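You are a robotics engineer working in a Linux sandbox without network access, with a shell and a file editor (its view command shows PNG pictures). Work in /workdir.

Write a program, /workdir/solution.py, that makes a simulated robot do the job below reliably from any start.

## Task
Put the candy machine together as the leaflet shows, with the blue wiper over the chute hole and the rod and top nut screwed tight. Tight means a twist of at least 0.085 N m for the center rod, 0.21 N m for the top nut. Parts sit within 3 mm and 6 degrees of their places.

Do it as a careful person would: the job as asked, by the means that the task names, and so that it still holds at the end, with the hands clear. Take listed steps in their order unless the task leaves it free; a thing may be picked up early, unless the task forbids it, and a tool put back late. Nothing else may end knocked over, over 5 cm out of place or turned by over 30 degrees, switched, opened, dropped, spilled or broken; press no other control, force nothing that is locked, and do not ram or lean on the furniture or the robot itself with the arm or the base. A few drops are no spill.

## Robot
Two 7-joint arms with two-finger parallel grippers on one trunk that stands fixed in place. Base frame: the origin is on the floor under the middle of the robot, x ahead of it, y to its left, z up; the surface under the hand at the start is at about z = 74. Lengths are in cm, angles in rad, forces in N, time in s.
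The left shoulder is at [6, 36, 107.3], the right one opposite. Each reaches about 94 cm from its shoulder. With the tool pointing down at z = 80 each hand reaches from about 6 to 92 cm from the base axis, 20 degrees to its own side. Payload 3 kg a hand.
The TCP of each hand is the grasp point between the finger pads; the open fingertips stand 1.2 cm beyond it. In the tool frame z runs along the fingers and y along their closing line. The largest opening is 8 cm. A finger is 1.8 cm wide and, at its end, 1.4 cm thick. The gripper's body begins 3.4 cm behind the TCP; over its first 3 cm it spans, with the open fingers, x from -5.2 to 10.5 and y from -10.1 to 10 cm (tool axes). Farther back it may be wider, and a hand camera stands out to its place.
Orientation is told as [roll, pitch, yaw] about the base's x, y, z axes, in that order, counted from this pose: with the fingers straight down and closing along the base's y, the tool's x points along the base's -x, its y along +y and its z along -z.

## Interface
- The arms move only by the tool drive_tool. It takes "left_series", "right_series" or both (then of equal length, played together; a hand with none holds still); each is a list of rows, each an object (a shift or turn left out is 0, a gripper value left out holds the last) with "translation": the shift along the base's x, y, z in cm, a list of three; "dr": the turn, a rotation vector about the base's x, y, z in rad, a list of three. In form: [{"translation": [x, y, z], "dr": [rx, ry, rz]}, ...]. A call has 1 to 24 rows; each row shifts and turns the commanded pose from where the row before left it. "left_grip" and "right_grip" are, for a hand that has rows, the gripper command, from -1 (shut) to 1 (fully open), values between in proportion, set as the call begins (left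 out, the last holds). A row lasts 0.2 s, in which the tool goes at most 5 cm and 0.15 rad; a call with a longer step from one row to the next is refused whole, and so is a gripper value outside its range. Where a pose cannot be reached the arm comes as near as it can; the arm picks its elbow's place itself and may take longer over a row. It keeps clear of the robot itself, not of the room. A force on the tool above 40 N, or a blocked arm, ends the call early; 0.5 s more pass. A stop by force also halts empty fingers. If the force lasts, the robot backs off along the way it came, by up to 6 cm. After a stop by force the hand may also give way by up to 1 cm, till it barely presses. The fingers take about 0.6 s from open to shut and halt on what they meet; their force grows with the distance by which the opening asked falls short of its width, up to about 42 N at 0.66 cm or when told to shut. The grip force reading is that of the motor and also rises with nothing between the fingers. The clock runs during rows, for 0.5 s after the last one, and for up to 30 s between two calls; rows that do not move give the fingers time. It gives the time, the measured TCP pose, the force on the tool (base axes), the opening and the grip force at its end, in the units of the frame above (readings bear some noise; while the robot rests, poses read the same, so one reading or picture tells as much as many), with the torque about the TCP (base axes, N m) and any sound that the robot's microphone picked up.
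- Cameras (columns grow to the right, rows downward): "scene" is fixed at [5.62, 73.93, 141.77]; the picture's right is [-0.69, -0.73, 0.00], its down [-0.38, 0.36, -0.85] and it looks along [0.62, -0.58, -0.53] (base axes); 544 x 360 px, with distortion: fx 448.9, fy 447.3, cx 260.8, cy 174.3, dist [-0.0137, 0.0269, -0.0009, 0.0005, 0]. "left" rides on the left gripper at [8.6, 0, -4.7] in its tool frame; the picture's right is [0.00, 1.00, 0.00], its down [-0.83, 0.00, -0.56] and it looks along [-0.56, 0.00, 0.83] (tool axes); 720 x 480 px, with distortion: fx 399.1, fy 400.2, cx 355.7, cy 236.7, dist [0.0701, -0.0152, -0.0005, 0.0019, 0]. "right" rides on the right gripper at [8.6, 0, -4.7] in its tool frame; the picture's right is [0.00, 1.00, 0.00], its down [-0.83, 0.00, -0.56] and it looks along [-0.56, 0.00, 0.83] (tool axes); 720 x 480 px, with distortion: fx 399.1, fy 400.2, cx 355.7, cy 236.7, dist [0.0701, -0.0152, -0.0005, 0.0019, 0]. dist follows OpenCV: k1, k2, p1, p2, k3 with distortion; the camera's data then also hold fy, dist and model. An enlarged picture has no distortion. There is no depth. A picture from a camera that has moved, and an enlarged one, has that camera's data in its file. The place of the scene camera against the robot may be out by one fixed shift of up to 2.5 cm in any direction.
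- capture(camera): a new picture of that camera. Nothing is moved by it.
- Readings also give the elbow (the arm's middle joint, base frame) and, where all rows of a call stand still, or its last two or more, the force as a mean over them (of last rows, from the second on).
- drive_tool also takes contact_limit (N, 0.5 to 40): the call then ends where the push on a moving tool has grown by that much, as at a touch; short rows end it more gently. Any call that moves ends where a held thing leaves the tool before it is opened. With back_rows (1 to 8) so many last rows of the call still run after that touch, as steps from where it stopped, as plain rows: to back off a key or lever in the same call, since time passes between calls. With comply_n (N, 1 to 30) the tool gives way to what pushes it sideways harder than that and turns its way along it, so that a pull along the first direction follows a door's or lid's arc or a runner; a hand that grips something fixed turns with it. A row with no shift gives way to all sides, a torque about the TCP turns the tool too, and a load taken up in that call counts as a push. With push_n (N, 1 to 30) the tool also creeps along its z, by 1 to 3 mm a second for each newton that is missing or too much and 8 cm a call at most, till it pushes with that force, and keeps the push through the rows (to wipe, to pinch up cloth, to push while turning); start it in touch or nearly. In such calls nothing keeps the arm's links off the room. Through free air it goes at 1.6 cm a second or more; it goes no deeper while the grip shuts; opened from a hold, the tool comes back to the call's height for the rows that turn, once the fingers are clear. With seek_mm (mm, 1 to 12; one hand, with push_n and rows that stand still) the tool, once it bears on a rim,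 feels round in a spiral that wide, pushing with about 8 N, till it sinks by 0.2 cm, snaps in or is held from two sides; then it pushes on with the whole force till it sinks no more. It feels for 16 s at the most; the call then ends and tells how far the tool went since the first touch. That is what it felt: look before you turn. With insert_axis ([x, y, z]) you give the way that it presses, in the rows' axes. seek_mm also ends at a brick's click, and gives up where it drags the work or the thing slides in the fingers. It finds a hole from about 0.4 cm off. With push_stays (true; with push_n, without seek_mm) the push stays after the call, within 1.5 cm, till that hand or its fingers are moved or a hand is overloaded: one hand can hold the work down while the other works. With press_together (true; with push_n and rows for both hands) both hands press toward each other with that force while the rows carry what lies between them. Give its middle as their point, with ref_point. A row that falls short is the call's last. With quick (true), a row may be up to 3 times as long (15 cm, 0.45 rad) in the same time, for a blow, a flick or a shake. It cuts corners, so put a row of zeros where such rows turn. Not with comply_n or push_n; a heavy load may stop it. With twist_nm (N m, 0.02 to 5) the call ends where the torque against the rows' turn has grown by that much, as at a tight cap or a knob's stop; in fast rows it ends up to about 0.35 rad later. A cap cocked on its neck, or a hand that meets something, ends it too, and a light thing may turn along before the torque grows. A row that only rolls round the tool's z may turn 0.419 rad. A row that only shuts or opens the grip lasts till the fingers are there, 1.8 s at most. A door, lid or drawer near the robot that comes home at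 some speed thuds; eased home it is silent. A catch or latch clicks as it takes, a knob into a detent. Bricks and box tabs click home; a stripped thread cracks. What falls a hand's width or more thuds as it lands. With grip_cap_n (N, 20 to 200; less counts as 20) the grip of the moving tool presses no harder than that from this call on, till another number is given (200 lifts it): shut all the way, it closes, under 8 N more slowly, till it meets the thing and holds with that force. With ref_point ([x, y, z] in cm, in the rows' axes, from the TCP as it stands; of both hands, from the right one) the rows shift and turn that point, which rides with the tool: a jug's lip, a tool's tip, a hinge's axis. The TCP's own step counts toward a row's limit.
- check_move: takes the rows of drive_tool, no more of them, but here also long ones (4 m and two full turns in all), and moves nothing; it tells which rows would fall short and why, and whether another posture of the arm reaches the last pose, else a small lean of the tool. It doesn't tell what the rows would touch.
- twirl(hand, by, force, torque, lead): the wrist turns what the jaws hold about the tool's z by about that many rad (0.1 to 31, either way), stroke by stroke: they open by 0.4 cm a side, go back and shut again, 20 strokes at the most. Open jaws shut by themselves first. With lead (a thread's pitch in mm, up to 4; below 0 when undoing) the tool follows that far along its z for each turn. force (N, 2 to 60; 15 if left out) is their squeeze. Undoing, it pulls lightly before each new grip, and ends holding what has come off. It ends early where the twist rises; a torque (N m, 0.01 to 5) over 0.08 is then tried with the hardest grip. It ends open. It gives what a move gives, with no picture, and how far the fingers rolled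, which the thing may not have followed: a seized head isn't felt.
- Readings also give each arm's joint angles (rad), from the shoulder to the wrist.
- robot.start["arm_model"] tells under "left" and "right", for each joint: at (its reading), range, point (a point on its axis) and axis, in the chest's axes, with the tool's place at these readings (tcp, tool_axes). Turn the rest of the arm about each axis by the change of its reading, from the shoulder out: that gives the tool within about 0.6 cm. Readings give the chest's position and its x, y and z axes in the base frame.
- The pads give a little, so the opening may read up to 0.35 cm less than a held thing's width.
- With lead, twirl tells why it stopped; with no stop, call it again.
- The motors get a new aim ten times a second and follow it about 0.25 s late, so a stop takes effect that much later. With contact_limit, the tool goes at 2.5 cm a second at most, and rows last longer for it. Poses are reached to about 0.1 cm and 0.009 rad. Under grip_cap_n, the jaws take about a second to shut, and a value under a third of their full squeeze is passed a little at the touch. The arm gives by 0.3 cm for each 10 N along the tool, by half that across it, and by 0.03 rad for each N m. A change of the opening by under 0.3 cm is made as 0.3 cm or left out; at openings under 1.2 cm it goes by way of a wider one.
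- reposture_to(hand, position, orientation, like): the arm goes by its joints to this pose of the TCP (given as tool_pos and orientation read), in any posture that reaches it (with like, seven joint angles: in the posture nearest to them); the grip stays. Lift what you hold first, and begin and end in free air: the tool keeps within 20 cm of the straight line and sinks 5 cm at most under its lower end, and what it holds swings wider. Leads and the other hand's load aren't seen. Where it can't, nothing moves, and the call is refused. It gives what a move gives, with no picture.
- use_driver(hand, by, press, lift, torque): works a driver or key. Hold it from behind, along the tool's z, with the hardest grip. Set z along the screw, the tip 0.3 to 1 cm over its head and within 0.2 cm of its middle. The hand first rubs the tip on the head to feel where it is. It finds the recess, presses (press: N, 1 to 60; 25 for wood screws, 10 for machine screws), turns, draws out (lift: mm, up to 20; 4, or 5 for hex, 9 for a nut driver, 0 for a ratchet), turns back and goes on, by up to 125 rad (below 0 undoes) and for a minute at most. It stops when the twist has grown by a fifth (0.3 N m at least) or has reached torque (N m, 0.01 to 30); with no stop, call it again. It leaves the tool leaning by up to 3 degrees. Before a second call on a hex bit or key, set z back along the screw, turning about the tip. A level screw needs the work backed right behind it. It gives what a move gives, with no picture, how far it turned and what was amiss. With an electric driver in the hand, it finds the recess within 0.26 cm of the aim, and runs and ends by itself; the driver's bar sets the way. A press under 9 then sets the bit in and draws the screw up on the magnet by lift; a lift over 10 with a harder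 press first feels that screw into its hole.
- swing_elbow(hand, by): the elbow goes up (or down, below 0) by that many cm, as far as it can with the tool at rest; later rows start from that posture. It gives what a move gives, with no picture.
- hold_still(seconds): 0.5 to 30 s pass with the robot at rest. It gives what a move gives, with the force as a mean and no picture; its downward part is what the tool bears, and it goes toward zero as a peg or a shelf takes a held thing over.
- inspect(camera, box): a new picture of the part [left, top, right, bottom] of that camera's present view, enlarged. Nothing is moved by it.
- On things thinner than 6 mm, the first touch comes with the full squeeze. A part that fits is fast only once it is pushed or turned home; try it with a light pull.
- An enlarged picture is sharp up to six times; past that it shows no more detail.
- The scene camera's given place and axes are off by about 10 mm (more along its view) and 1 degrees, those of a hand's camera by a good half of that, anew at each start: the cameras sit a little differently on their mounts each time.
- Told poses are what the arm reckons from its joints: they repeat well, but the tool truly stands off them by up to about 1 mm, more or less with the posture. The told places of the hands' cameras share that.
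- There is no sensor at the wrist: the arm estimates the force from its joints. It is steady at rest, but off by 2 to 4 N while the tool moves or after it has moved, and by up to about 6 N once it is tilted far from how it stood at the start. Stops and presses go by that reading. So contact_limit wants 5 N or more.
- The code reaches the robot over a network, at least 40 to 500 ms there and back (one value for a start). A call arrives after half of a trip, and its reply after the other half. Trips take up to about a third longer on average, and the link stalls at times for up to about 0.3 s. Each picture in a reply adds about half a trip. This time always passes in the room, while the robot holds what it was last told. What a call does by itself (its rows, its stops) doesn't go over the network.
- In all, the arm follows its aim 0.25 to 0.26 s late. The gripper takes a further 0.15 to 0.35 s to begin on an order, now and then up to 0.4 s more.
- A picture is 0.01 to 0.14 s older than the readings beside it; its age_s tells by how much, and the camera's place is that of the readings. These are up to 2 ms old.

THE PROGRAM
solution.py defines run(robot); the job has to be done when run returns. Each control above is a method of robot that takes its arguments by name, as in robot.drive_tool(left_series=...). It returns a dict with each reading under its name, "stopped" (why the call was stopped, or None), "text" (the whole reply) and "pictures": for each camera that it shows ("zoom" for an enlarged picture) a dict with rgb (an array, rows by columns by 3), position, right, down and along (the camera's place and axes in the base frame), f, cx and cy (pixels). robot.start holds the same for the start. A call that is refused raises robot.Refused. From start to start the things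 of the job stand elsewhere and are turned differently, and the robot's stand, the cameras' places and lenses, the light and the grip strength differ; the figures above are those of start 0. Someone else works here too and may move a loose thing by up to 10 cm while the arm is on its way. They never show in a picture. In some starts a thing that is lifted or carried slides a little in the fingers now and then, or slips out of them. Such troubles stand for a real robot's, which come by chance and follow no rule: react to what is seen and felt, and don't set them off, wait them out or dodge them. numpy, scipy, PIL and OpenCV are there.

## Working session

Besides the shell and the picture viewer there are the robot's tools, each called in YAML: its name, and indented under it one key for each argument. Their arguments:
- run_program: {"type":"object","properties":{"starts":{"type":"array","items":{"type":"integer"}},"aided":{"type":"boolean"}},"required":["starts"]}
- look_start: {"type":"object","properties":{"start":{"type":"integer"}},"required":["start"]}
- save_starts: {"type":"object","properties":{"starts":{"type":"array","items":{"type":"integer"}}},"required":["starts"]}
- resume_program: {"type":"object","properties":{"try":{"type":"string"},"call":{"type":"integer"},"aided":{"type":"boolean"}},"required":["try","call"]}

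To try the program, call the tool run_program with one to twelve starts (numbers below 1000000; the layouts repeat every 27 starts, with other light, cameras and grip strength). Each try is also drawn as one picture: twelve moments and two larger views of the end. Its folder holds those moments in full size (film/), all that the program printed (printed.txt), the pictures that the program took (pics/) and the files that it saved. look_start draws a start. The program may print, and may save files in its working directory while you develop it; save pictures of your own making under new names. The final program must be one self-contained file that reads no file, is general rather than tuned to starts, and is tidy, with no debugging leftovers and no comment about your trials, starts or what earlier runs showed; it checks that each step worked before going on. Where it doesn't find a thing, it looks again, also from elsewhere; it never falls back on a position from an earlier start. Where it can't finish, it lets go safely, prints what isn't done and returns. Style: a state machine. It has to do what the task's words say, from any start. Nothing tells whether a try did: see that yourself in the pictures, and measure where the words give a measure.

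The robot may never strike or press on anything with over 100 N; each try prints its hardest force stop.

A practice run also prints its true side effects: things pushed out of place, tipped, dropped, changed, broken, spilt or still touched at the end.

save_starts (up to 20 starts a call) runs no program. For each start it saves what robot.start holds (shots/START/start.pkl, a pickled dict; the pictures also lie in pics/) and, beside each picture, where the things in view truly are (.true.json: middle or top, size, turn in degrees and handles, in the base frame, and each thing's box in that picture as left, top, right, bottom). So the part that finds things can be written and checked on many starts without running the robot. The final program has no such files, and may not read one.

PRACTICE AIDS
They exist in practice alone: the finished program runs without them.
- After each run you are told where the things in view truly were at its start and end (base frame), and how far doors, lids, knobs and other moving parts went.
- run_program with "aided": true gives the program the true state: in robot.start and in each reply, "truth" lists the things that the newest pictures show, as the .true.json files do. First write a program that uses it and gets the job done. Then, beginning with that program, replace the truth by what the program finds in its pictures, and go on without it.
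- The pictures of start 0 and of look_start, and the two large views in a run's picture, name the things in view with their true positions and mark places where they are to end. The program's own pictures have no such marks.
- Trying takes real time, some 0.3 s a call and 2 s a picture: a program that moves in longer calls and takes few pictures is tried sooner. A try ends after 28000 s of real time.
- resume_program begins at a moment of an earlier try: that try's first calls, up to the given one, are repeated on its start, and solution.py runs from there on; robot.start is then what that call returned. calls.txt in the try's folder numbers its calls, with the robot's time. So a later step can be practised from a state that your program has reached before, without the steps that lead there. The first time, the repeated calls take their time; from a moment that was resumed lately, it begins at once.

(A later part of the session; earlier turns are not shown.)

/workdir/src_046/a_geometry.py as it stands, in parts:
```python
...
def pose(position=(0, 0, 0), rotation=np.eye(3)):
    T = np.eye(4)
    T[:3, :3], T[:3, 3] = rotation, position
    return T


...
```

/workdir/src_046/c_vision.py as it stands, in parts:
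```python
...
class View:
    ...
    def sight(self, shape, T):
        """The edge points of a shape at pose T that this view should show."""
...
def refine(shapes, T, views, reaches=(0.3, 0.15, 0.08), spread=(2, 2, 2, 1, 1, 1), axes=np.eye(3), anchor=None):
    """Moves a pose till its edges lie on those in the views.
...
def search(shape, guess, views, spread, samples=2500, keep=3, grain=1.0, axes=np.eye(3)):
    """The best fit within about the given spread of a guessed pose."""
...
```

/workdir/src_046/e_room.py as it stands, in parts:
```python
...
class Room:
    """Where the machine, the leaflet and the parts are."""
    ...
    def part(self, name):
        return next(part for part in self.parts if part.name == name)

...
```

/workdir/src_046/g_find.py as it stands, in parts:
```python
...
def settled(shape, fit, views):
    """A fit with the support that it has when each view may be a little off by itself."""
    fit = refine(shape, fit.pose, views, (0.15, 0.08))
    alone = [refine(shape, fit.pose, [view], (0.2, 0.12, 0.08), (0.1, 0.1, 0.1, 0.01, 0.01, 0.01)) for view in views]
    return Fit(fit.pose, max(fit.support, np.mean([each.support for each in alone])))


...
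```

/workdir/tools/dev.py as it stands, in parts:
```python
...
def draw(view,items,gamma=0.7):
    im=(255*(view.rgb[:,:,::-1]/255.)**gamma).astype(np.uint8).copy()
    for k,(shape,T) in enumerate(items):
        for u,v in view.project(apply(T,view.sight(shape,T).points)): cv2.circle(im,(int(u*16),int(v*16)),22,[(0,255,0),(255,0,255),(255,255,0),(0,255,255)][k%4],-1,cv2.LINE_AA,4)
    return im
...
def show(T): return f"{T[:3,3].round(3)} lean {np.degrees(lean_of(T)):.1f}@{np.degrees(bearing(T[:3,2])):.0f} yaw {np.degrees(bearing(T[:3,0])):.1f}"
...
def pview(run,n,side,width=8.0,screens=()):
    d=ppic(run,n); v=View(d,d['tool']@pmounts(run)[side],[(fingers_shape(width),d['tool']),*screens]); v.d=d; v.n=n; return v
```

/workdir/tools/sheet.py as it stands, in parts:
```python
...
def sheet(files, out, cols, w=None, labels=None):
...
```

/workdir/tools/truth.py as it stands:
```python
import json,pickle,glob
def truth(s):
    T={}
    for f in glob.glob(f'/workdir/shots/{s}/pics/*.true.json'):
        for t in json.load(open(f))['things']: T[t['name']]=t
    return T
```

```bash
cd /workdir && cat src/h_crew.py src/i_work.py
```

```text
# ---------------------------------------------------------------- moving and looking about

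TABLE_GUESS = 74.0
PLAINEST = ('globe', 'lid', 'dish', 'wheel', 'wiper', 'gear', 'rod', 'nut')


class Crew:
    """Both hands in the room: takes them from place to place and lets them look."""

    def __init__(self, robot):
        self.robot = robot
        self.hands = [Hand(robot, 'left'), Hand(robot, 'right')]
        self.room = Room()
        self.overview = []

    def other(self, hand):
        return self.hands[hand is self.hands[0]]

    def empty_first(self):
        return sorted(self.hands, key=lambda hand: hand.load is not None)

    def home(self, hand, yaw=rad(25)):
        return tool_pose(hand.shoulder + [HOME_REACH, -2 * hand.outward, 8], -hand.outward * yaw, 0.1)

    def park(self, hand):
        if norm((hand.pose - self.home(hand))[:3, 3]) > 1 and not self.go(hand, self.home(hand)):
            raise NoWay(f'no way leads the {hand.side} hand home')

    def go(self, hand, target):
        """Takes a hand to a pose by a free way; tells whether there was one."""
        corners = [target] if self.room.machine is None else plan_route(hand, self.room.with_hand(self.other(hand)), target)
        if corners is None or not hand.can_follow(corners):
            return False
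        stopped = hand.follow(corners)
        if stopped:
            raise Trouble(f'the {hand.side} hand was stopped on its way: {stopped}')
        hand.settle(target)
        return True

    def go_to_best(self, options):
        """Goes to the first of the planned tool poses that can be reached, with the other hand out of the way."""
        for option in options[:12]:
            self.park(self.other(option.hand))
            if self.go(option.hand, option.tool):
                return option
        raise NoWay('no way leads to the next place')

    def face(self, point, distance, slant, unlike=(), part=None):
        """Brings a camera to look at a point, and gives its hand."""
        return self.go_to_best(plan_views(self.hands, self.room, point, distance, slant, unlike, part)).hand

    def look_at_machine(self, hand, point, size):
        """An enlarged view round a point of the machine's frame, with the parts and the load that may hide it."""
        load = [(hand.load.shape, hand.held_pose())] if hand.load else []
        return hand.look(apply(self.room.machine, point), size, self.room.screens()[1:] + load)

    def put_machine(self, T):
        self.room.put_machine(levelled(T))
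        if not self.overview:
            self.room.put_table(T)

    def find_machine(self):
        """Looks for the base where it last stood, then all round."""
        known = self.room.machine
        if known is not None and self.measure_machine(known):
            return
        for yaw, hand in itertools.product(rad([25, -15, 60, -50]), self.hands):
            if self.go(hand, self.home(hand, yaw)):
                if any(self.measure_machine(guess) for guess in machine_guesses(hand.look(), TABLE_GUESS)):
                    return
        raise Trouble('the base is nowhere to be seen')

    def measure_machine(self, guess):
        """Looks closely at what may be the base; tells whether it was."""
        room, known = self.room, self.room.machine
        if known is None:
            self.put_machine(guess)
        hand = self.face(apply(guess, [2, 0, 6]), 42, rad(30))
        places = machine_guesses(hand.look(), TABLE_GUESS)
        places += [pose(place[:3, 3], guess[:3, :3]) for place in places]
        fits, views = [], []
        for place in [*places, guess] if known is None else [guess, *places]:
            self.put_machine(place)
            views.append(self.look_at_machine(hand, [2, 0, 6], 24))
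            fits.append(search(MACHINE, place, views[-1:], (2, 2, 2 if known is None else 0.3, 0.02, 0.02, 0.2), 8000, grain=1.5))
            if fits[-1].support > 0.55:
                break
        fit, view = max(zip(fits, views), key=lambda pair: pair[0].support)
        if fit.support > 0.35:
            self.put_machine(fit.pose)
            hand = self.face(apply(fit.pose, [2, 0, 7]), 34 if room.part('rod').placed else 24, rad(30), [view.eye])
            fit = refine(MACHINE, room.machine, [view, self.look_at_machine(hand, [2, 0, 7], 20)], (0.5, 0.3, 0.15, 0.08),
                         (2, 2, 2, 0.002, 0.002, 0.2))
        if fit.support > 0.42:
            self.put_machine(fit.pose)
        elif known is None:
            room.machine = None
        else:
            self.put_machine(known)
        return fit.support > 0.42

    def wide_view(self, point, unlike=()):
        return self.face(point, 38, rad(20), unlike).look(screens=self.room.screens()[:1])

    def sweep(self, sides=(38, 15, -15, -38), ahead=3.0):
        """Wide views of the table at these places beside the machine."""
        return [self.wide_view(apply(self.room.frame, [ahead, side, 0])) for side in sides]

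    def survey(self):
        """Finds the leaflet, the table's bounds and, as far as they show, the parts."""
        room = self.room
        views = self.sweep()
        fit = search(leaflet_shape(), room.frame @ pose([-10.5, 0, 0]), views, (2, 15, 0.1, 0.002, 0.002, 0.1), 8000,
                     grain=2.5, axes=room.frame[:3, :3])
        if fit.support > 0.45:
            room.put_leaflet(levelled(shifted(fit.pose, (room.table - fit.pose[2, 3]) * UP)), LEAFLET_HALF + 0.3)
        room.bounds = table_bounds(room, views)
        self.overview = views
        self.find_parts(room.parts, views)
        if room.part('rod').pose is not None:
            room.extras = [drum(room.part('rod').pose, 0.4, 0, 1.5)]

    def close_views(self, part, point, margin=3.5):
        """Enlarged views of a place from two sides."""
        views = []
        for _ in range(2):
            hand = self.face(point, 22 + part.size(), rad(30), [view.eye for view in views], part)
            views.append(hand.look(point, part.size() + margin, self.room.screens(part)))
        return views

    def find_near(self, part, sighting, fallen):
        """Looks closely at a sighting; tells whether it was the part."""
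        middle = np.minimum(sighting.point, [np.inf, np.inf, self.room.table + sighting.ground + part.shape.middle[2] + 0.5])
        try:
            views = self.close_views(part, middle, 3.5 + np.ptp(sighting.patch.marks, 0)[2])
        except NoWay:
            return False
        fit = recognise(self.room, part, sighting, views, fallen)
        inside_another = distance_to(self.room.solids(part), apply(fit.pose, [part.shape.middle])) < -0.8
        return not inside_another and part.note(fit)

    def find_part(self, part, wide_views, fallen=False):
        found = sightings(self.room, wide_views, part, part.patch)
        if fallen and part.lying:
            found = sorted(found + sightings(self.room, wide_views, part, part.lying), key=lambda each: -each.score)
        return any(self.find_near(part, sighting, fallen) for sighting in found)

    def find_parts(self, parts, wide_views, fallen=False):
        """Looks for parts, the plainest first, and gives those that were not found."""
        return [part for part in sorted(parts, key=lambda part: PLAINEST.index(part.name))
                if not self.find_part(part, wide_views, fallen)]

    def find_at_seat(self, part):
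        middle = apply(self.room.machine @ part.seat, part.shape.middle + 1.5 * UP)
        return part.note(recognise_at_seat(self.room, part, self.close_views(part, middle, 7)))

    def views_round(self, point):
        first = self.wide_view(point)
        return [first, self.wide_view(point, [first.eye])]

    def find_on_machine(self, part):
        views = self.views_round(apply(self.room.machine, part.seat[:3, 3]))
        sighting = sighting_on_machine(self.room, views, part)
        return sighting.score > 0.1 and self.find_near(part, sighting, fallen=True)

    def find_again(self, part):
        """Looks for a part where it was, round there, all over the table, on the machine and then from other places.

        Other parts that are seen to have left their places are looked for along with it.
        """
        room, missing = self.room, [part]
        rounds = [(self.sweep, lambda: self.find_on_machine(part)),
                  (lambda: self.sweep((-45, -25, 0, 25, 45), -12), lambda: self.find_at_seat(part))]
        if part.pose is not None:
            if norm((part.pose - room.machine @ part.seat)[:2, 3]) < 9 and (self.find_at_seat(part) or self.find_on_machine(part)):
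                return
            last = last_sighting(part)
            rounds.insert(0, (lambda: self.views_round(last.point * [1, 1, 0] + room.table * UP),
                              lambda: self.find_near(part, last, fallen=True)))
        for look_round, look_closely in rounds:
            views = look_round()
            strayed = [other for other in room.parts if other is not part and has_strayed(room, views, other)
                       and not self.find_near(other, last_sighting(other), fallen=False)]
            for other in strayed:
                other.pose = None
            missing = self.find_parts(missing + strayed, views, fallen=True)
            if part in missing and look_closely():
                missing.remove(part)
            if not missing:
                return
        if part in missing:
            raise Lost(f'the {part.name} is nowhere to be seen')


# ---------------------------------------------------------------- handling the parts

TOUCH = 7.0
TWIST_DOUBT = 0.05
TWIST_SPARE = 0.15
SPARE_TRAVEL = 0.3


class Worker(Crew):
    """Picks parts up, fits them and screws them down."""

    def reach_round(self, part, grip, grasps):
        """Brings open fingers round a part by the best grasp that can be reached, and gives that grasp."""
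        if not grasps:
            raise Trouble(f'no grasp suits the {part.name}')
        for hand in self.hands:
            if any(grasp.hand is hand for grasp in grasps[:12]):
                hand.set_width(opening_for(grip))
        grasp = self.go_to_best([grasp._replace(tool=backed_off(grasp.tool)) for grasp in grasps])
        hand, tool = grasp.hand, backed_off(grasp.tool, -STANDOFF)
        view = hand.look(part.middle(), part.size() + 2, self.room.screens(part))
        fit = refine(part.shape, part.pose, [view], spread=(0.1, 0.1, 0.05, 0.02, 0.02, 0.05))
        if fit.support < 0.5:
            raise Trouble(f'the {part.name} is no longer where it was')
        tool[:3, 3] = apply(fit.pose @ inverse(part.pose), tool[:3, 3])
        part.pose = fit.pose
        if hand.glide(tool, np.zeros(3), contact_limit=TOUCH) and norm((hand.measured - tool)[:3, 3]) > 0.5:
            raise Trouble(f'the hand touched something on its way to the {part.name}')
        return grasp

    def clasp(self, hand, part, grip):
        hand.opening = hand.width
        hand.set_width(0, grip_cap_n=grip.force)
        if abs(hand.width - grip.width + 0.1) > 0.4:
            raise Trouble(f'the fingers missed the {part.name}')

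    def pick(self, part, grip, grasps):
        hand = self.reach_round(part, grip, grasps).hand
        self.clasp(hand, part, grip)
        hand.take(part, part.pose)
        self.lift_clear(hand)
        self.sight_load(hand)
        return hand

    def lift_clear(self, hand):
        """Lifts the load off the table, or off the post if it is round that."""
        part = hand.load
        if self.room.over_well(hand.held_pose()):
            hand.shift(max(self.room.table + part.stops[0] - hand.held_pose()[2, 3], 0) * UP, 0.5, contact_limit=15)
        else:
            hand.shift((2.5 if part.name == 'rod' else 1.5) * UP, 0.3, contact_limit=15)
            ends = np.array([shifted(backed_off(hand.pose, 3), UP), shifted(hand.pose, 4 * UP)])
            margins = np.minimum(self.room.clearance(ends, hand.points()), hand.ease(ends)).clip(max=1.5)
            hand.move(ends[margins.argmax()], 1.0)

    def sight_load(self, hand):
        """Finds how the part sits in the fingers, and tells how far it has slid; only a clear picture counts for that."""
        part, held, axes = hand.load, hand.held_pose(), hand.measured[:3, :3]
        views = [hand.look(apply(held, part.shape.middle), part.size() + 1.5, self.room.screens())]
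        fit = refine(part.shape, held, views, (0.12, 0.08, 0.05), (0.1, 0.04, 0.1, 0.005, 0.01, 0.015), axes)
        fit = unless_better(fit, search(part.shape, held, views, (0.4, 0.04, 0.4, 0.02, 0.15, 0.05), 1500, grain=0.5, axes=axes))
        if fit.support < 0.7:
            fit = unless_better(fit, search(part.shape, held, views, (1.2, 0.2, 1.2, 0.3, 0.5, 0.2), 12000, grain=0.7, axes=axes))
        if fit.support < 0.45:
            raise Trouble(f'the {part.name} is not in the fingers as it should be')
        hand.hold = inverse(hand.measured) @ fit.pose
        return norm(apply(fit.pose, part.points()) - apply(held, part.points()), axis=1).max()

    def sight_machine(self, hand, part):
        """Measures the machine anew round a part's close fit from where the hand is, so that the camera's errors cancel."""
        room = self.room
        views = [self.look_at_machine(hand, [2, 0, 7], 20),
                 self.look_at_machine(hand, [part.seat[0, 3], 0, part.gate - 0.7], 2 * part.shape.radius + 3)]
        shapes = [MACHINE, FITTED_ROD if part.gate > POST_Z else MACHINE]
        rough = search(MACHINE, room.machine, views[:1], (1.5, 1.5, 0.05, 0.002, 0.002, 0.15), 4000)
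        fit = reduce(unless_better, (refine(shapes, T, views, (0.3, 0.15, 0.08, 0.05), (0.3, 0.3, 0.1, 0.002, 0.002, 0.02))
                                     for T in (room.machine, pose(rough.pose[:3, 3], room.machine[:3, :3]), rough.pose)))
        if fit.support < 0.4:
            raise Trouble('the base is no longer where it was')
        room.put_machine(levelled(fit.pose, part.gate))

    def tool_over(self, hand, seat, height):
        """The tool's pose with its load at a height over a seat; beside the post it comes in along the fingers."""
        part = hand.load
        upright = height if part.on_post() else min(height, part.gate + 0.3)
        tool = hand.tool_for(self.room.machine @ lift(upright - seat[2, 3]) @ seat)
        return backed_off(tool, (height - upright) / max(-tool[2, 2], 0.5))

    def carry(self, hand):
        """Takes the load over its seat, and gives the seat as turned for that."""
        return self.go_to_best([seating._replace(tool=self.tool_over(hand, seating.detail, hand.load.stops[0]))
                                for seating in plan_seatings(hand, self.room)]).detail

    def aim(self, hand, seat, height):
        """Holds the load at a height over its seat and measures both."""
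        if hand.move(self.tool_over(hand, seat, height), 0.5, contact_limit=TOUCH):
            raise Trouble(f'the {hand.load.name} touched something over its seat')
        self.sight_load(hand)
        self.sight_machine(hand, hand.load)

    def lower(self, hand, seat):
        """Lowers the load into its seat, or onto its thread; tells whether it got there."""
        part = hand.load
        end = seat[2, 3] + (part.thread.length if part.thread else 0)

        def gap():
            return hand.held_pose()[2, 3] - self.room.table - end

        stopped = hand.glide(self.tool_over(hand, seat, part.gate + 0.3), hand.hold[:3, 3], contact_limit=TOUCH)
        if stopped and gap() > part.gate - end + 0.4:
            return False
        stopped = stopped or hand.shift(-min(0.7, gap() - 0.1) * UP, 0.1, contact_limit=TOUCH)
        for _ in range(3):
            if not stopped and gap() > 0.4:
                stopped = hand.shift(-(gap() - 0.2) * UP, 0.3, contact_limit=TOUCH)
            if not stopped:
                hand.shift(-(gap() + 0.6) * UP, 0.05, contact_limit=TOUCH)
            slid = gap() > 0.2 and self.sight_load(hand) > 0.25
            before = gap()
            if before < 0.2 or slid:
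                break
            hand.feel_in()
            stopped = None
            if gap() > before - 0.15:
                break
        return gap() < 0.2

    def let_go(self, hand):
        hand.release()
        hand.set_width(hand.width + min(RELEASE, 0.65 * (hand.opening - hand.width)))
        hand.back_off(STANDOFF)

    def pass_over(self, giver, meetings):
        """Hands a load that is held from below to the other hand, and gives that hand."""
        taker, part = self.other(giver), giver.load
        taker.set_width(opening_for(part.grip))
        self.park(giver)
        meeting = self.go_to_best(meetings)
        planned = meeting.tool @ giver.hold
        self.sight_load(giver)
        tool = giver.held_pose() @ inverse(planned) @ meeting.detail
        if not self.go(taker, backed_off(tool)) or taker.glide(tool, np.zeros(3), contact_limit=TOUCH):
            raise Trouble(f'the {taker.side} hand did not get round the {part.name}')
        self.clasp(taker, part, part.grip)
        place = giver.held_pose()
        self.let_go(giver)
        taker.take(part, place)
        self.sight_load(taker)
        return taker

    def set_down(self, hand):
        """Puts the load on a free spot of the table."""
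        part = hand.load
        rests = plan_rests(hand, self.room, plain_spots(self.room, self.overview, part.shape.radius + 1.5))
        self.go_to_best([rest._replace(tool=shifted(rest.tool, 3 * UP)) for rest in rests])
        hand.shift(-2.6 * UP, 0.4, contact_limit=TOUCH) or hand.shift(-2.2 * UP, 0.1, contact_limit=TOUCH)
        self.let_go(hand)

    def stroke(self, hand, part, path, squeeze, **options):
        """Grips a part, turns it along a path and lets go. Gives the twist that letting go took off the wrist."""
        self.clasp(hand, part, part.grip._replace(force=squeeze))
        hand.drive(path[1:], **options)
        wound, held = hand.torque[2], hand.width > part.grip.width - 0.5
        hand.set_width(part.grip.width + 1.0)
        if not held or norm((hand.measured - path[0])[:3, 3]) > 0.4:
            raise Trouble(f'the {part.name} has moved between the fingers')
        return wound - hand.torque[2]

    def screw(self, part):
        """Turns a part down its thread stroke by stroke, and gives the hand.

        Near the seat, short strokes try the twist that it bears. The pads slip before
        the thread strips or the base turns, so the squeeze grows only as it has to.
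        """
        plan = self.reach_round(part, part.grip, plan_strokes(self.hands, self.room, part))
        hand, start, thread = plan.hand, plan.hand.pose, part.thread
        angles = STROKE_STEP * np.arange(plan.detail + 1)
        level = np.array([pose(start[:3, 3], turn(-angle * UP) @ start[:3, :3]) for angle in angles])
        travel = np.clip(self.room.seat_error(part)[1], 0, thread.length)
        lead, turned, squeeze, twists = THREAD_PITCH / (2 * np.pi), 0.0, thread.squeeze, []
        path, near = level, travel < 0.25
        while turned * lead < travel + SPARE_TRAVEL:
            if near:
                twists = sorted(twists + [self.stroke(hand, part, path[k:k + 2], squeeze) for k in range(4)])
                hand.drive(path[3::-1])
                seated = twists[-2] > 2.3 * TWIST_DOUBT
                part.tight = seated and twists[-1] > thread.twist + TWIST_DOUBT
                squeeze += 5 if seated else 1.5
            if part.tight:
                break
            sunk = np.minimum((turned + angles) * lead, travel)
            self.stroke(hand, part, shifted(level, -sunk[:, None] * UP), squeeze, twist_nm=thread.twist + TWIST_SPARE)
            steps = norm(turn_of(level @ inverse(hand.pose)), axis=1).argmin()
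            path = shifted(level, -sunk[steps] * UP)
            hand.drive(path[steps::-1])
            turned += max(angles[steps], 1.5)
            near = turned * lead > travel - 0.05 or steps < plan.detail
        hand.back_off(STANDOFF)
        part.pose = shifted(part.pose, -travel * UP)
        return hand

    def sight_seated(self, hand, part):
        """Measures where a part has ended in the machine."""
        self.sight_machine(hand, part)
        views = [hand.look(part.middle(), part.size() + 2, self.room.screens(part))]
        fit = unless_better(refine(part.shape, part.pose, views, spread=(0.2, 0.2, 0.3, 0.05, 0.05, 0.1)),
                            search(part.shape, part.pose, views, (0.3, 0.3, 0.6, 0.05, 0.05, 0.1), grain=0.6), 0.03)
        if fit.support < 0.45:
            raise Trouble(f'the {part.name} is not seen in its seat')
        part.pose = fit.pose

    def withdraw(self, hand):
        """Takes a hand away from whatever it was at, with its load if it still has one."""
        hand.pose = hand.measured
        if any(hand.elbow_sticks_out([hand.pose])):
            hand.raise_elbow()
        if hand.load:
            hand.set_width(0)
            self.lift_clear(hand)
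        elif (self.room.machine is not None
              and self.room.with_hand(self.other(hand)).clearance(hand.pose[None], hand.points())[0] < AMPLE):
            hand.set_width(min(hand.width + 1.5, WIDEST))
            hand.back_off(STANDOFF, contact_limit=2 * TOUCH)
```

```bash
cd /workdir && cat src/j_job.py; cat tools/dev.py; cat tools/build.sh
```

```text
# ---------------------------------------------------------------- the job

TRIES = 10


class State(Enum):
    PREPARE = auto()
    SURVEY = auto()
    CHOOSE = auto()
    LOCATE = auto()
    FIND = auto()
    BRING_OUT = auto()
    PASS_OVER = auto()
    SET_DOWN = auto()
    PICK = auto()
    FIT = auto()
    SCREW = auto()
    CHECK = auto()
    RECOVER = auto()
    FINISH = auto()
    END = auto()


class Job:
    """The state machine. Each state is a method that does one step, checks it and gives the next state."""

    def __init__(self, robot):
        self.robot = robot
        self.worker = Worker(robot)
        self.room = self.worker.room
        self.part = self.hand = None
        self.failures = Counter()

    def run(self, state=State.PREPARE):
        while state is not State.END:
            try:
                state = getattr(self, state.name.lower())()
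            except (Trouble, self.robot.Refused) as trouble:
                print(f'{state.name.lower()}: {trouble}')
                self.failures[self.part] += getattr(trouble, 'tries', 1)
                state = State.RECOVER if self.failures[self.part] <= TRIES else State.FINISH

    def prepare(self):
        worker = self.worker
        for hand in worker.hands:
            hand.move(shifted(hand.pose, max(worker.home(hand)[2, 3] - 2 - hand.pose[2, 3], 0) * UP))
            hand.move(worker.home(hand))
            if hand.calibrate() < 0.5:
                raise Trouble(f'the {hand.side} camera does not show its fingers')
        return State.SURVEY

    def survey(self):
        self.worker.find_machine()
        self.worker.survey()
        return State.CHOOSE

    def shut_in(self, part):
        """Whether no grasp will suit a part when its turn comes."""
        return (part.pose is not None and self.failures[part] < 2
                and not plan_grasps(self.worker.hands, self.room.before(part), part))

    def can_fit(self):
        """Whether the part that is held can go to its seat as it is."""
        return self.room.due(self.part) and bool(plan_seatings(self.hand, self.room))

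    def choose(self):
        waiting = [part for part in self.room.parts if not part.done()]
        if not waiting:
            return State.FINISH
        part = self.part = waiting[0]
        if part.pose is None:
            return State.FIND
        if part.placed:
            return State.SCREW
        if part.name == 'globe':
            for later in filter(self.shut_in, waiting[1:]):
                self.part = later
                return State.BRING_OUT
        return State.PICK

    def locate(self):
        self.worker.find_machine()
        return State.FIND

    def find(self):
        self.worker.find_again(self.part)
        self.room.judge(self.part)
        return State.CHOOSE

    def bring_out(self):
        """Gets a part out of a place or a pose from which it cannot go straight to its seat."""
        worker, part = self.worker, self.part
        for grip in part.grips():
            grasps = plan_any_grasps(worker.hands, self.room, part, grip)
            if grasps:
                self.hand = worker.pick(part, grip, grasps)
                return State.PASS_OVER if grip.below else State.SET_DOWN
        raise Trouble(f'no grasp suits the {part.name}')

    def pass_over(self):
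        meetings = plan_meetings(self.hand, self.worker.other(self.hand), self.room)
        if meetings:
            self.hand = self.worker.pass_over(self.hand, meetings)
        return State.FIT if self.can_fit() else State.SET_DOWN

    def set_down(self):
        self.worker.set_down(self.hand)
        return State.LOCATE

    def pick(self):
        grasps = plan_grasps(self.worker.hands, self.room, self.part)
        if not grasps:
            return State.BRING_OUT
        self.hand = self.worker.pick(self.part, self.part.grip, grasps)
        return State.FIT

    def fit(self):
        worker, hand, part = self.worker, self.hand, self.part
        seat = worker.carry(hand)
        for height in part.stops:
            worker.aim(hand, seat, height)
        if not worker.lower(hand, seat):
            raise Trouble(f'the {part.name} does not go down into its seat')
        worker.let_go(hand)
        return State.CHECK

    def screw(self):
        self.hand = self.worker.screw(self.part)
        if not self.part.tight:
            raise Trouble(f'the {self.part.name} does not get tight')
        return State.CHECK

    def check(self):
        part, tight = self.part, self.part.tight
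        self.worker.sight_seated(self.hand, part)
        self.room.judge(part)
        if not part.placed or tight and not part.tight:
            aside, above, angle = self.room.seat_error(part)
            raise Trouble(f'the {part.name} is {aside:.2f} cm beside its seat, {above:.2f} cm above it '
                          f'and {np.degrees(angle):.0f} degrees off')
        return State.CHOOSE

    def recover(self):
        """Backs off and takes up the step anew. A load gets one more try, and is then put down."""
        worker, part = self.worker, self.part
        for hand in worker.empty_first():
            worker.withdraw(hand)
        if part is None:
            return State.SURVEY if all(hand.mount is not NOMINAL_MOUNT for hand in worker.hands) else State.PREPARE
        self.hand = next((hand for hand in worker.hands if hand.load), None)
        if self.hand:
            if self.failures[part] % 2 == 0:
                return State.SET_DOWN
            return State.FIT if self.can_fit() else State.PASS_OVER if self.hand.hold[2, 2] > -0.3 else State.SET_DOWN
        part.placed = False
        if part.pose is not None:
            self.room.let_fall(part)
        return State.LOCATE

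    def finish(self):
        """Puts down what is still held, takes the hands away and tells what is not done."""
        worker = self.worker
        for step in 2 * [worker.withdraw, lambda hand: hand.load and worker.set_down(hand)] + [worker.park]:
            for hand in worker.empty_first():
                try:
                    step(hand)
                except (Trouble, self.robot.Refused) as trouble:
                    print(f'finish: {trouble}')
        for part in self.room.parts:
            if not part.done():
                print(f'not done: the {part.name} is not {"screwed tight" if part.placed else "in its place"}')
        return State.END


def run(robot):
    Job(robot).run()
import glob, pickle, sys, time
sys.path.insert(0,'/workdir/tools')
for _f in sorted(glob.glob('/workdir/src/*.py')): exec(compile(open(_f).read(),_f,'exec'))
from sheet import sheet
np.set_printoptions(precision=3,suppress=True,linewidth=200)
def load(f): return pickle.load(open(f,'rb'))
def draw(view,items,gamma=0.7):
    im=(255*(view.rgb[:,:,::-1]/255.)**gamma).astype(np.uint8).copy()
    for k,(shape,T) in enumerate(items):
        for u,v in view.project(apply(T,view.sight(shape,T).points)): cv2.circle(im,(int(u*16),int(v*16)),22,[(0,255,0),(255,0,255),(255,255,0),(0,255,255)][k%4],-1,cv2.LINE_AA,4)
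    return im
def shapefit(make,p0,groups,reaches=(0.3,0.15,0.08,0.05,0.04),fixed=(),slack=(0.1,0.002),poseprior=(1,1,1,1,1,1),verbose=True):
    """groups: list of [T, [views], (extra args)]; each view gets its own small slack"""
    names=[k for k in p0 if k not in fixed]; p=dict(p0)
    Ts=[g[0].copy() for g in groups]; V=[(gi,v) for gi,g in enumerate(groups) for v in g[1]]
    D=[np.zeros(6) for _ in V]
    from scipy.spatial import cKDTree
    for reach in reaches:
        mk=lambda q,v:(make(q,v.width) if hasattr(v,'width') and make.__code__.co_argcount>1 else make(q))
        M=[]; cache={}
        for vi,(gi,v) in enumerate(V):
            key=getattr(v,'width',0) if make.__code__.co_argcount>1 else 0
            if key not in cache: cache[key]=(mk(p,v),[mk({**p,k:p[k]+1e-4},v) for k in names])
            sh,ds=cache[key]
            T=nudged(Ts[gi],D[vi],sh.middle); s=v.sight(sh,T)
            if not len(s.points): continue
            eye=apply(inverse(T),v.eye); allp=sh.edges(eye)[0]; idx=cKDTree(allp).query(s.points)[1]
            dP=[]
            for d in ds:
                q=d.edges(eye)[0]
                dP.append((q[idx]-allp[idx])/1e-4 if len(q)==len(allp) else (q[cKDTree(q).query(s.points)[1]]-s.points)/1e-4*0)
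            W=apply(T,s.points); px,n=picture_normals(v,W,s.tangents@T[:3,:3].T)
            span=max(3,reach*v.scale(apply(T,sh.middle))); off,st=v.edges_near(px,n,span)
            sl=np.stack([((v.project(W+1e-3*d)-px)*n).sum(1) for d in np.eye(3)],1)/1e-3
            Jp=np.c_[sl,np.cross(W-apply(T,sh.middle),sl)]
            J=np.zeros((len(W),len(names)+6*len(Ts)+6*len(V)))
            for i in range(len(names)): J[:,i]=(dP[i]@T[:3,:3].T*sl).sum(1)
            o=len(names); J[:,o+6*gi:o+6*gi+6]=Jp; o+=6*len(Ts); J[:,o+6*vi:o+6*vi+6]=Jp
            M.append((J,off,st,span))
        x=np.zeros(M[0][0].shape[1])
        pr=np.r_[np.full(len(names),1/0.3),np.tile(1/np.array(poseprior,float),len(Ts)),np.tile(np.r_[[1/slack[0]]*3,[1/slack[1]]*3]*3,len(V))]
        x0=np.r_[np.zeros(len(x)-6*len(V)),-np.concatenate(D)]
        for w in (0.7,0.5,0.35,0.25,0.18,0.18):
            A=[np.diag(pr)];b=[pr*x0]
            for J,off,st,span in M:
                g=off-(J@x)[:,None]; ww=st/(1+(g/(w*span))**2)**2; k=np.arange(len(g)),ww.argmax(1); ww=np.sqrt(ww[k])/(w*span)
                A.append(J*ww[:,None]); b.append(off[k]*ww)
            A=np.concatenate(A); x=np.linalg.lstsq(A,np.concatenate(b),rcond=None)[0]
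        for i,k in enumerate(names): p[k]+=x[i]
        o=len(names)
        for gi in range(len(Ts)): Ts[gi]=nudged(Ts[gi],x[o+6*gi:o+6*gi+6],sh.middle)
        o+=6*len(Ts)
        for vi in range(len(V)): D[vi]=D[vi]+x[o+6*vi:o+6*vi+6]
    sd=np.sqrt(np.diag(np.linalg.inv(A.T@A)))
    if verbose: print(' '.join(f'{k}={p[k]:.3f}({sd[i]:.3f})' for i,k in enumerate(names)))
    return p,Ts,[(v,mk(p,v),nudged(Ts[gi],D[vi],sh.middle)) for vi,(gi,v) in enumerate(V)],np.array(D)
MOUNT0=NOMINAL_MOUNT
from truth import truth
NAMES=dict(gear='drive gear',wheel='portion wheel',wiper='wiper',rod='center rod',globe='globe',lid='globe lid',nut='top nut',dish='catch dish')
class FakeRobot:
    def __init__(s,n): s.start=load(f'/workdir/shots/{n}/start.pkl')
def true_room(n):
    T=truth(n); room=Room()
    b=T.get('candy machine base',dict(centre=[70.8,5.2,80.5],yaw=-90)); yaw=rad(b['yaw']-90)
    room.machine=pose(np.r_[b['centre'][:2],74]-3.2*heading(yaw))@spin(yaw)
    room.frame=room.machine
    L=T.get('candy machine leaflet'); y=apply(inverse(room.machine),L['centre'])[1] if L else 0; room.bounds=(-31,22,-55,65)
    room.put_leaflet(room.machine@pose([-10.9,y,0]),21.3 if L else 24)
    for p in room.parts:
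        t=T[NAMES[p.name]]; p.pose=pose(np.array(t['centre'])-p.shape.middle)@spin(rad(t['yaw']))
        if p.name=='wiper': p.pose=p.pose@spin(-np.pi/2)@pose([-1.55,0,0])
    return room
def sview(f):
    d=load(f); v=View(d,d['camera'],[(fingers_shape(d['width']),d['tool']),(MACHINE,d['machine'])]); v.d=d
    v.filled=cv2.morphologyEx((v.rgb.sum(-1)>0).astype(np.float32),cv2.MORPH_CLOSE,np.ones((5,5),np.uint8)); return v
def vload(run,n):
    d=load(f'{run}/v{n:03d}.pkl'); d['rgb']=cv2.imdecode(d['png'],1); room=Room(); sh={p.name:p.shape for p in room.parts}; sh['machine']=MACHINE
    v=View(d,d['camera'],[(fingers_shape(d['width']),d['tool'])]+[(sh[k],T) for k,T in d['screens']]); v.d=d
    if d['wide']: v.filled=cv2.morphologyEx((v.rgb.sum(-1)>0).astype(np.float32),cv2.MORPH_CLOSE,np.ones((5,5),np.uint8))
    return v
def show(T): return f"{T[:3,3].round(3)} lean {np.degrees(lean_of(T)):.1f}@{np.degrees(bearing(T[:3,2])):.0f} yaw {np.degrees(bearing(T[:3,0])):.1f}"
def state_crew(f,n):
    """offline Worker from a saved state; n = layout for the start's data"""
    S=load(f); c=Worker(FakeRobot(n)); room=c.room
    for k,h in enumerate(c.hands): h.mount=S['mounts'][k]; h.shoulder=S['shoulder'][k]; h.pose=h.measured=c.home(h)
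    room.machine=S['machine']; room.frame=S.get('frame',S['machine']); room.bounds=S['bounds']
    room.leaflet=[block(T,*np.c_[-half,half].ravel()) for T,half in S['leaflet']]
    for p in room.parts: p.pose,p.placed,p.seat=S['parts'][p.name]
    for h,(name,hold) in zip(c.hands,S.get('loads',[(None,None)]*2)): h.load=name and room.part(name); h.hold=hold
    return c
def job_at(f):
    """offline Job from a state file of the new common.py"""
    import os, types
    src=open('/workdir/exp/common.py').read(); g=globals()
    if '_rich' not in g:
        for name in ('_vload','_rich','_objs'):
            import re
            m=re.search(r'^def %s\(.*?(?=^\S)'%name,src,re.S|re.M); exec(m.group(0),g)
    d=os.path.dirname(f); S=load(f); R=types.SimpleNamespace(start=load(d+'/start.state'),Refused=KeyError); job=Job(R)
    def find(n): return load(next(x for x in [d+f'/v{n:03d}.pkl']+sorted(glob.glob(f'/workdir/runs/*_{d.split("_")[-1]}/v{n:03d}.pkl'))[::-1] if os.path.exists(x)))
    views={n:find(n) for n in S['views']}
    for o,dd in zip(_objs(job),S['objs']): vars(o).update({k:_rich(v,job,views) for k,v in dd.items()})
    return job
import json,os
def ppic(run,n):
    f=glob.glob(f'/workdir/runs/{run}/pics/{n:03d}_*.json')[0]; d=json.load(open(f)); d['rgb']=cv2.imread(f[:-4]+'png')[:,:,::-1].copy()
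    R=Rotation.from_matrix(np.c_[d['right'],d['down'],d['along']]).as_matrix(); d['tool']=pose(d['position'],R)@inverse(NOMINAL_MOUNT); return d
def pnums(run): return sorted(int(os.path.basename(f).split('_')[0]) for f in glob.glob(f'/workdir/runs/{run}/pics/*.json'))[3:]
def pmounts(run):
    f=f'/workdir/runs/{run}/mounts.pkl'
    if not os.path.exists(f):
        N=iter(pnums(run)); M={}
        for side in ('left','right'):
            h=Hand(FakeRobot(0),side)
            h.finger_views=lambda w,boxes:[(w,View(ppic(run,next(N)),NOMINAL_MOUNT)) for b in boxes]
            print('cal',side,h.calibrate(),h.mount[:3,3]); M[side]=h.mount
        pickle.dump(M,open(f,'wb'))
    return load(f)
def pview(run,n,side,width=8.0,screens=()):
    d=ppic(run,n); v=View(d,d['tool']@pmounts(run)[side],[(fingers_shape(width),d['tool']),*screens]); v.d=d; v.n=n; return v
#!/bin/bash
# build.sh [experiment.py] : solution.py from src (without z_*.py if an experiment is given)
cd /workdir
if [ -n "$1" ]; then cat $(ls src/*.py) exp/common.py "$1" > solution.py; else cat src/*.py > solution.py; fi
python -m py_compile solution.py && wc -l solution.py
```

```bash
cd /workdir && for r in 1000 1001 1006; do echo == $r; cat runs/046_start$r/printed.txt; ls runs/046_start$r | head; ls runs/046_start$r/pics | wc -l; wc -l runs/046_start$r/calls.txt; done; head -5 runs/046_start1000/calls.txt | cut -c1-400
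```

```text
== 1000
pick: the rod is no longer where it was
pick: the rod is no longer where it was
pick: the rod is no longer where it was
pick: the rod is no longer where it was
pick: the rod is no longer where it was
pick: the rod is no longer where it was
pick: the rod is no longer where it was
pick: the rod is no longer where it was
pick: the rod is no longer where it was
pick: the rod is no longer where it was
pick: the rod is no longer where it was
not done: the rod is not in its place
not done: the globe is not in its place
not done: the lid is not in its place
not done: the nut is not in its place
not done: the dish is not in its place
calls.txt
film
film.png
pics
printed.txt
solution.py
320
667 runs/046_start1000/calls.txt
== 1001
pass_over: the nut slipped out of the fingers
fit: the dish slipped out of the fingers
bring_out: no grasp suits the dish
bring_out: no grasp suits the dish
bring_out: no grasp suits the dish
bring_out: the dish is no longer where it was
bring_out: the dish is no longer where it was
bring_out: no grasp suits the dish
bring_out: no grasp suits the dish
find: the dish is nowhere to be seen
not done: the dish is not in its place
calls.txt
film
film.png
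pics
printed.txt
solution.py
646
1681 runs/046_start1001/calls.txt
== 1006
pick: the nut slipped out of the fingers
fit: the nut slipped out of the fingers
find: the right hand was stopped on its way: stopped in row 6 (right hand): the force on the tool passed its limit at 75 N (the readings are from after the stop); the commanded pose is now the measured one
find: the nut is nowhere to be seen
find: the nut is nowhere to be seen
not done: the nut is not in its place
not done: the dish is not in its place
calls.txt
film
film.png
pics
printed.txt
solution.py
426
1116 runs/046_start1006/calls.txt
1 1.0 s drive_tool
2 4.2 s drive_tool
3 5.8 s drive_tool
4 6.9 s hold_still
5 7.0 s capture
```

```bash
cd /workdir && ls runs/046_start1000/pics | grep png | tail -70 | tr '\n' ' '; echo; sed -n 250,330p runs/046_start1000/calls.txt | tr '\n' ';'; cat tools/sheet.py
```

```text
419_zoom.png 424_right.png 428_right.png 432_zoom.png 436_zoom.png 441_zoom.png 448_right.png 450_zoom.png 454_zoom.png 458_right.png 462_right.png 466_zoom.png 470_zoom.png 476_zoom.png 482_right.png 484_zoom.png 488_zoom.png 492_right.png 496_right.png 500_zoom.png 504_zoom.png 510_zoom.png 516_right.png 518_zoom.png 522_zoom.png 526_right.png 530_right.png 534_zoom.png 538_zoom.png 544_zoom.png 550_right.png 552_zoom.png 556_zoom.png 560_right.png 564_right.png 568_zoom.png 572_zoom.png 578_zoom.png 584_right.png 586_zoom.png 590_zoom.png 594_right.png 598_right.png 602_zoom.png 606_zoom.png 612_zoom.png 618_right.png 620_zoom.png 624_zoom.png 628_right.png 632_right.png 636_zoom.png 640_zoom.png 646_zoom.png 652_right.png 654_zoom.png 658_zoom.png 662_right.png 666_right.png 670_zoom.png 674_zoom.png 679_zoom.png 686_right.png 688_zoom.png 692_zoom.png 696_right.png 700_right.png 704_zoom.png 708_zoom.png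 713_zoom.png 
250 471.0 s inspect;251 502.1 s drive_tool;252 502.2 s check_move;253 504.9 s drive_tool;254 506.0 s hold_still;255 506.1 s inspect;256 508.9 s drive_tool;257 510.2 s drive_tool;258 511.4 s drive_tool;259 512.9 s drive_tool;260 514.3 s drive_tool;261 515.9 s drive_tool;262 517.3 s drive_tool;263 518.5 s hold_still;264 518.6 s inspect;265 520.3 s check_move;266 524.9 s drive_tool;267 525.8 s drive_tool;268 526.9 s hold_still;269 527.0 s inspect;270 529.2 s hold_still;271 529.3 s inspect;272 530.5 s hold_still;273 530.6 s inspect;274 536.1 s drive_tool;275 537.3 s drive_tool;276 538.6 s drive_tool;277 539.8 s drive_tool;278 542.0 s drive_tool;279 543.7 s drive_tool;280 545.6 s drive_tool;281 546.8 s drive_tool;282 548.7 s drive_tool;283 549.8 s hold_still;284 549.9 s inspect;285 551.0 s hold_still;286 551.2 s inspect;287 556.3 s hold_still;288 556.4 s inspect;289 560.0 s drive_tool;290 560.2 s check_move;291 564.4 s drive_tool;292 565.5 s hold_still;293 565.6 s inspect;294 568.3 s drive_tool;295 569.5 s drive_tool;296 571.0 s drive_tool;297 572.2 s drive_tool;298 573.6 s drive_tool;299 575.2 s drive_tool;300 576.7 s drive_tool;301 577.8 s hold_still;302 577.9 s inspect;303 578.9 s check_move;304 583.1 s drive_tool;305 584.0 s drive_tool;306 585.1 s hold_still;307 585.2 s inspect;308 587.1 s hold_still;309 587.2 s inspect;310 588.6 s hold_still;311 588.7 s inspect;312 593.8 s drive_tool;313 595.0 s drive_tool;314 596.4 s drive_tool;315 597.6 s drive_tool;316 600.1 s drive_tool;317 601.2 s hold_still;318 601.3 s inspect;319 605.8 s drive_tool;320 607.9 s drive_tool;321 608.9 s drive_tool;322 610.7 s drive_tool;323 611.8 s hold_still;324 611.9 s inspect;325 613.1 s hold_still;326 613.2 s inspect;327 617.9 s hold_still;328 618.0 s inspect;329 620.4 s drive_tool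;330 620.5 s check_move;import sys, cv2, numpy as np
def sheet(files, out, cols, w=None, labels=None):
    ims=[cv2.imread(f) if isinstance(f,str) else f for f in files]
    if w is None: w=ims[0].shape[1]
    h=int(ims[0].shape[0]*w/ims[0].shape[1])
    res=[]
    for i,im in enumerate(ims):
        s=min(w/im.shape[1],h/im.shape[0])
        r=cv2.resize(im,(int(im.shape[1]*s),int(im.shape[0]*s)),interpolation=cv2.INTER_AREA if s<1 else cv2.INTER_CUBIC)
        c=np.zeros((h,w,3),np.uint8); c[:r.shape[0],:r.shape[1]]=r
        if labels: cv2.putText(c,str(labels[i]),(4,16),0,0.55,(0,255,255),2)
        res.append(c)
    while len(res)%cols: res.append(np.zeros((h,w,3),np.uint8))
    cv2.imwrite(out,np.vstack([np.hstack(res[i:i+cols]) for i in range(0,len(res),cols)]))
if __name__=='__main__':
    out=sys.argv[1]; cols=int(sys.argv[2]); w=int(sys.argv[3]); fs=sys.argv[4:]
    sheet(fs,out,cols,w,[f.split('/')[-1][:-4] for f in fs])
```

View /workdir/runs/046_start1000/film.png

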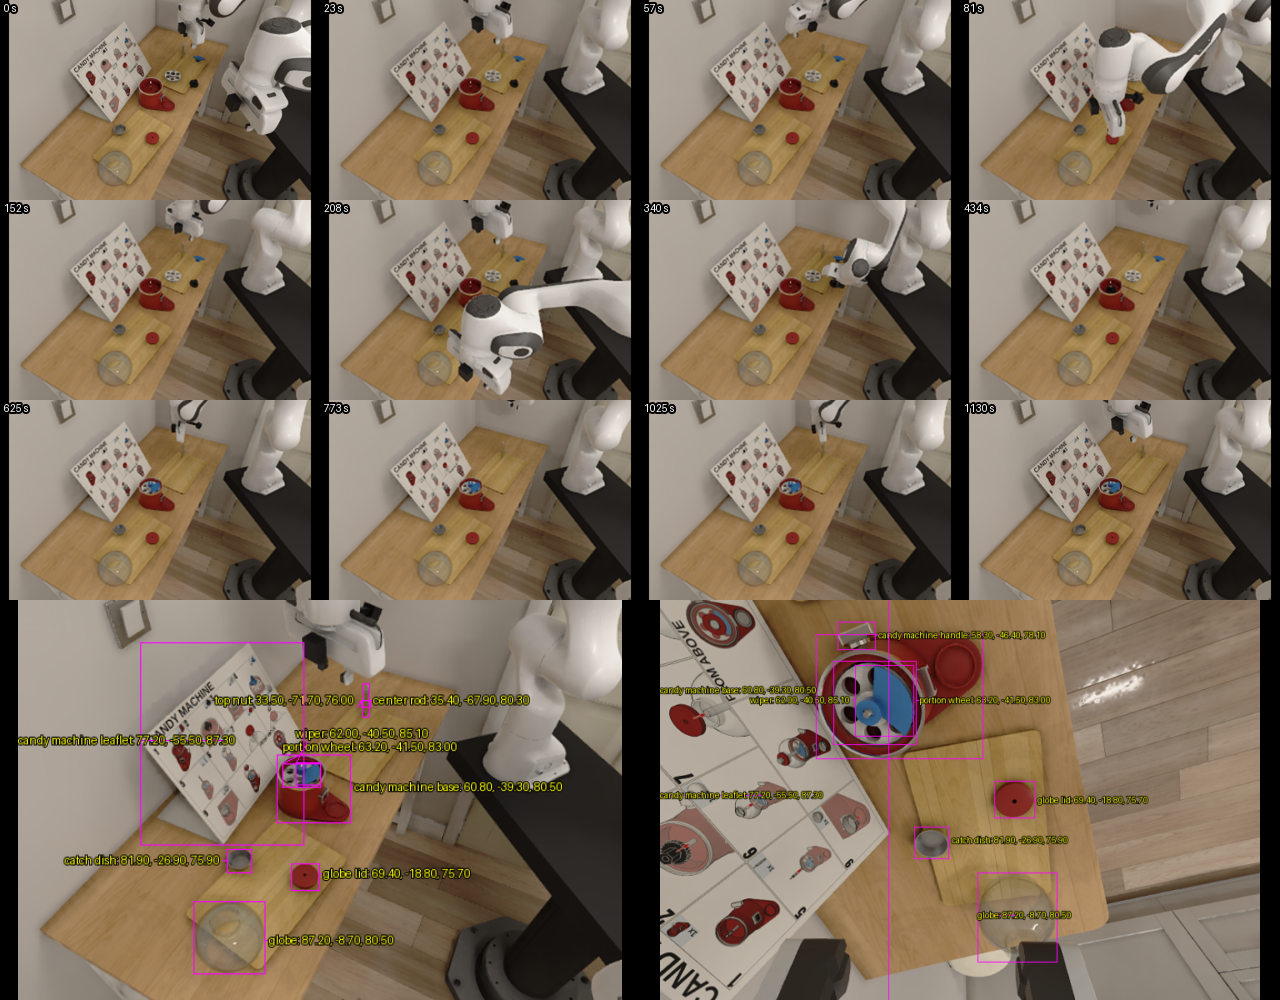

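```bash
cd /workdir && cat > /tmp/a.py <<'E'
from dev import *
run='046_start1000'
room=Room(); rod=room.part('rod')
T=pose([35.4,-67.9,80.3-5.45])
V=[pview(run,n,'right',3.2) for n in (466,470,476)]
f=search(rod.shape,T,V[:2],(1,1,0.6,.16,.16,.001)); f=settled(rod.shape,f,V[:2]); print(show(f.pose),f.support)
g=refine(rod.shape,f.pose,V[2:],spread=(0.1, 0.1, 0.05, 0.02, 0.02, 0.05)); print(show(g.pose),g.support, len(V[2].sight(rod.shape,g.pose).points))
print(show(V[2].d['tool']))
sheet([draw(V[0],[(rod.shape,f.pose)]),draw(V[1],[(rod.shape,f.pose)]),draw(V[2],[(rod.shape,g.pose)]),draw(V[2],[])],'/tmp/o.png',2,640)
E
tools/py /tmp/a.py
```

```text
cal left 0.8985903622274753 [ 8.054 -0.048 -4.355]
cal right 0.9617451189488199 [ 8.857  0.593 -4.199]
[ 35.39  -67.836  74.913] lean 0.4@17 yaw 10.5 0.6663751608864807
[ 35.39  -67.841  74.899] lean 0.3@-13 yaw 10.5 0.693424846670653 257
[ 36.582 -67.883  88.71 ] lean 169.6@161 yaw 164.3
```

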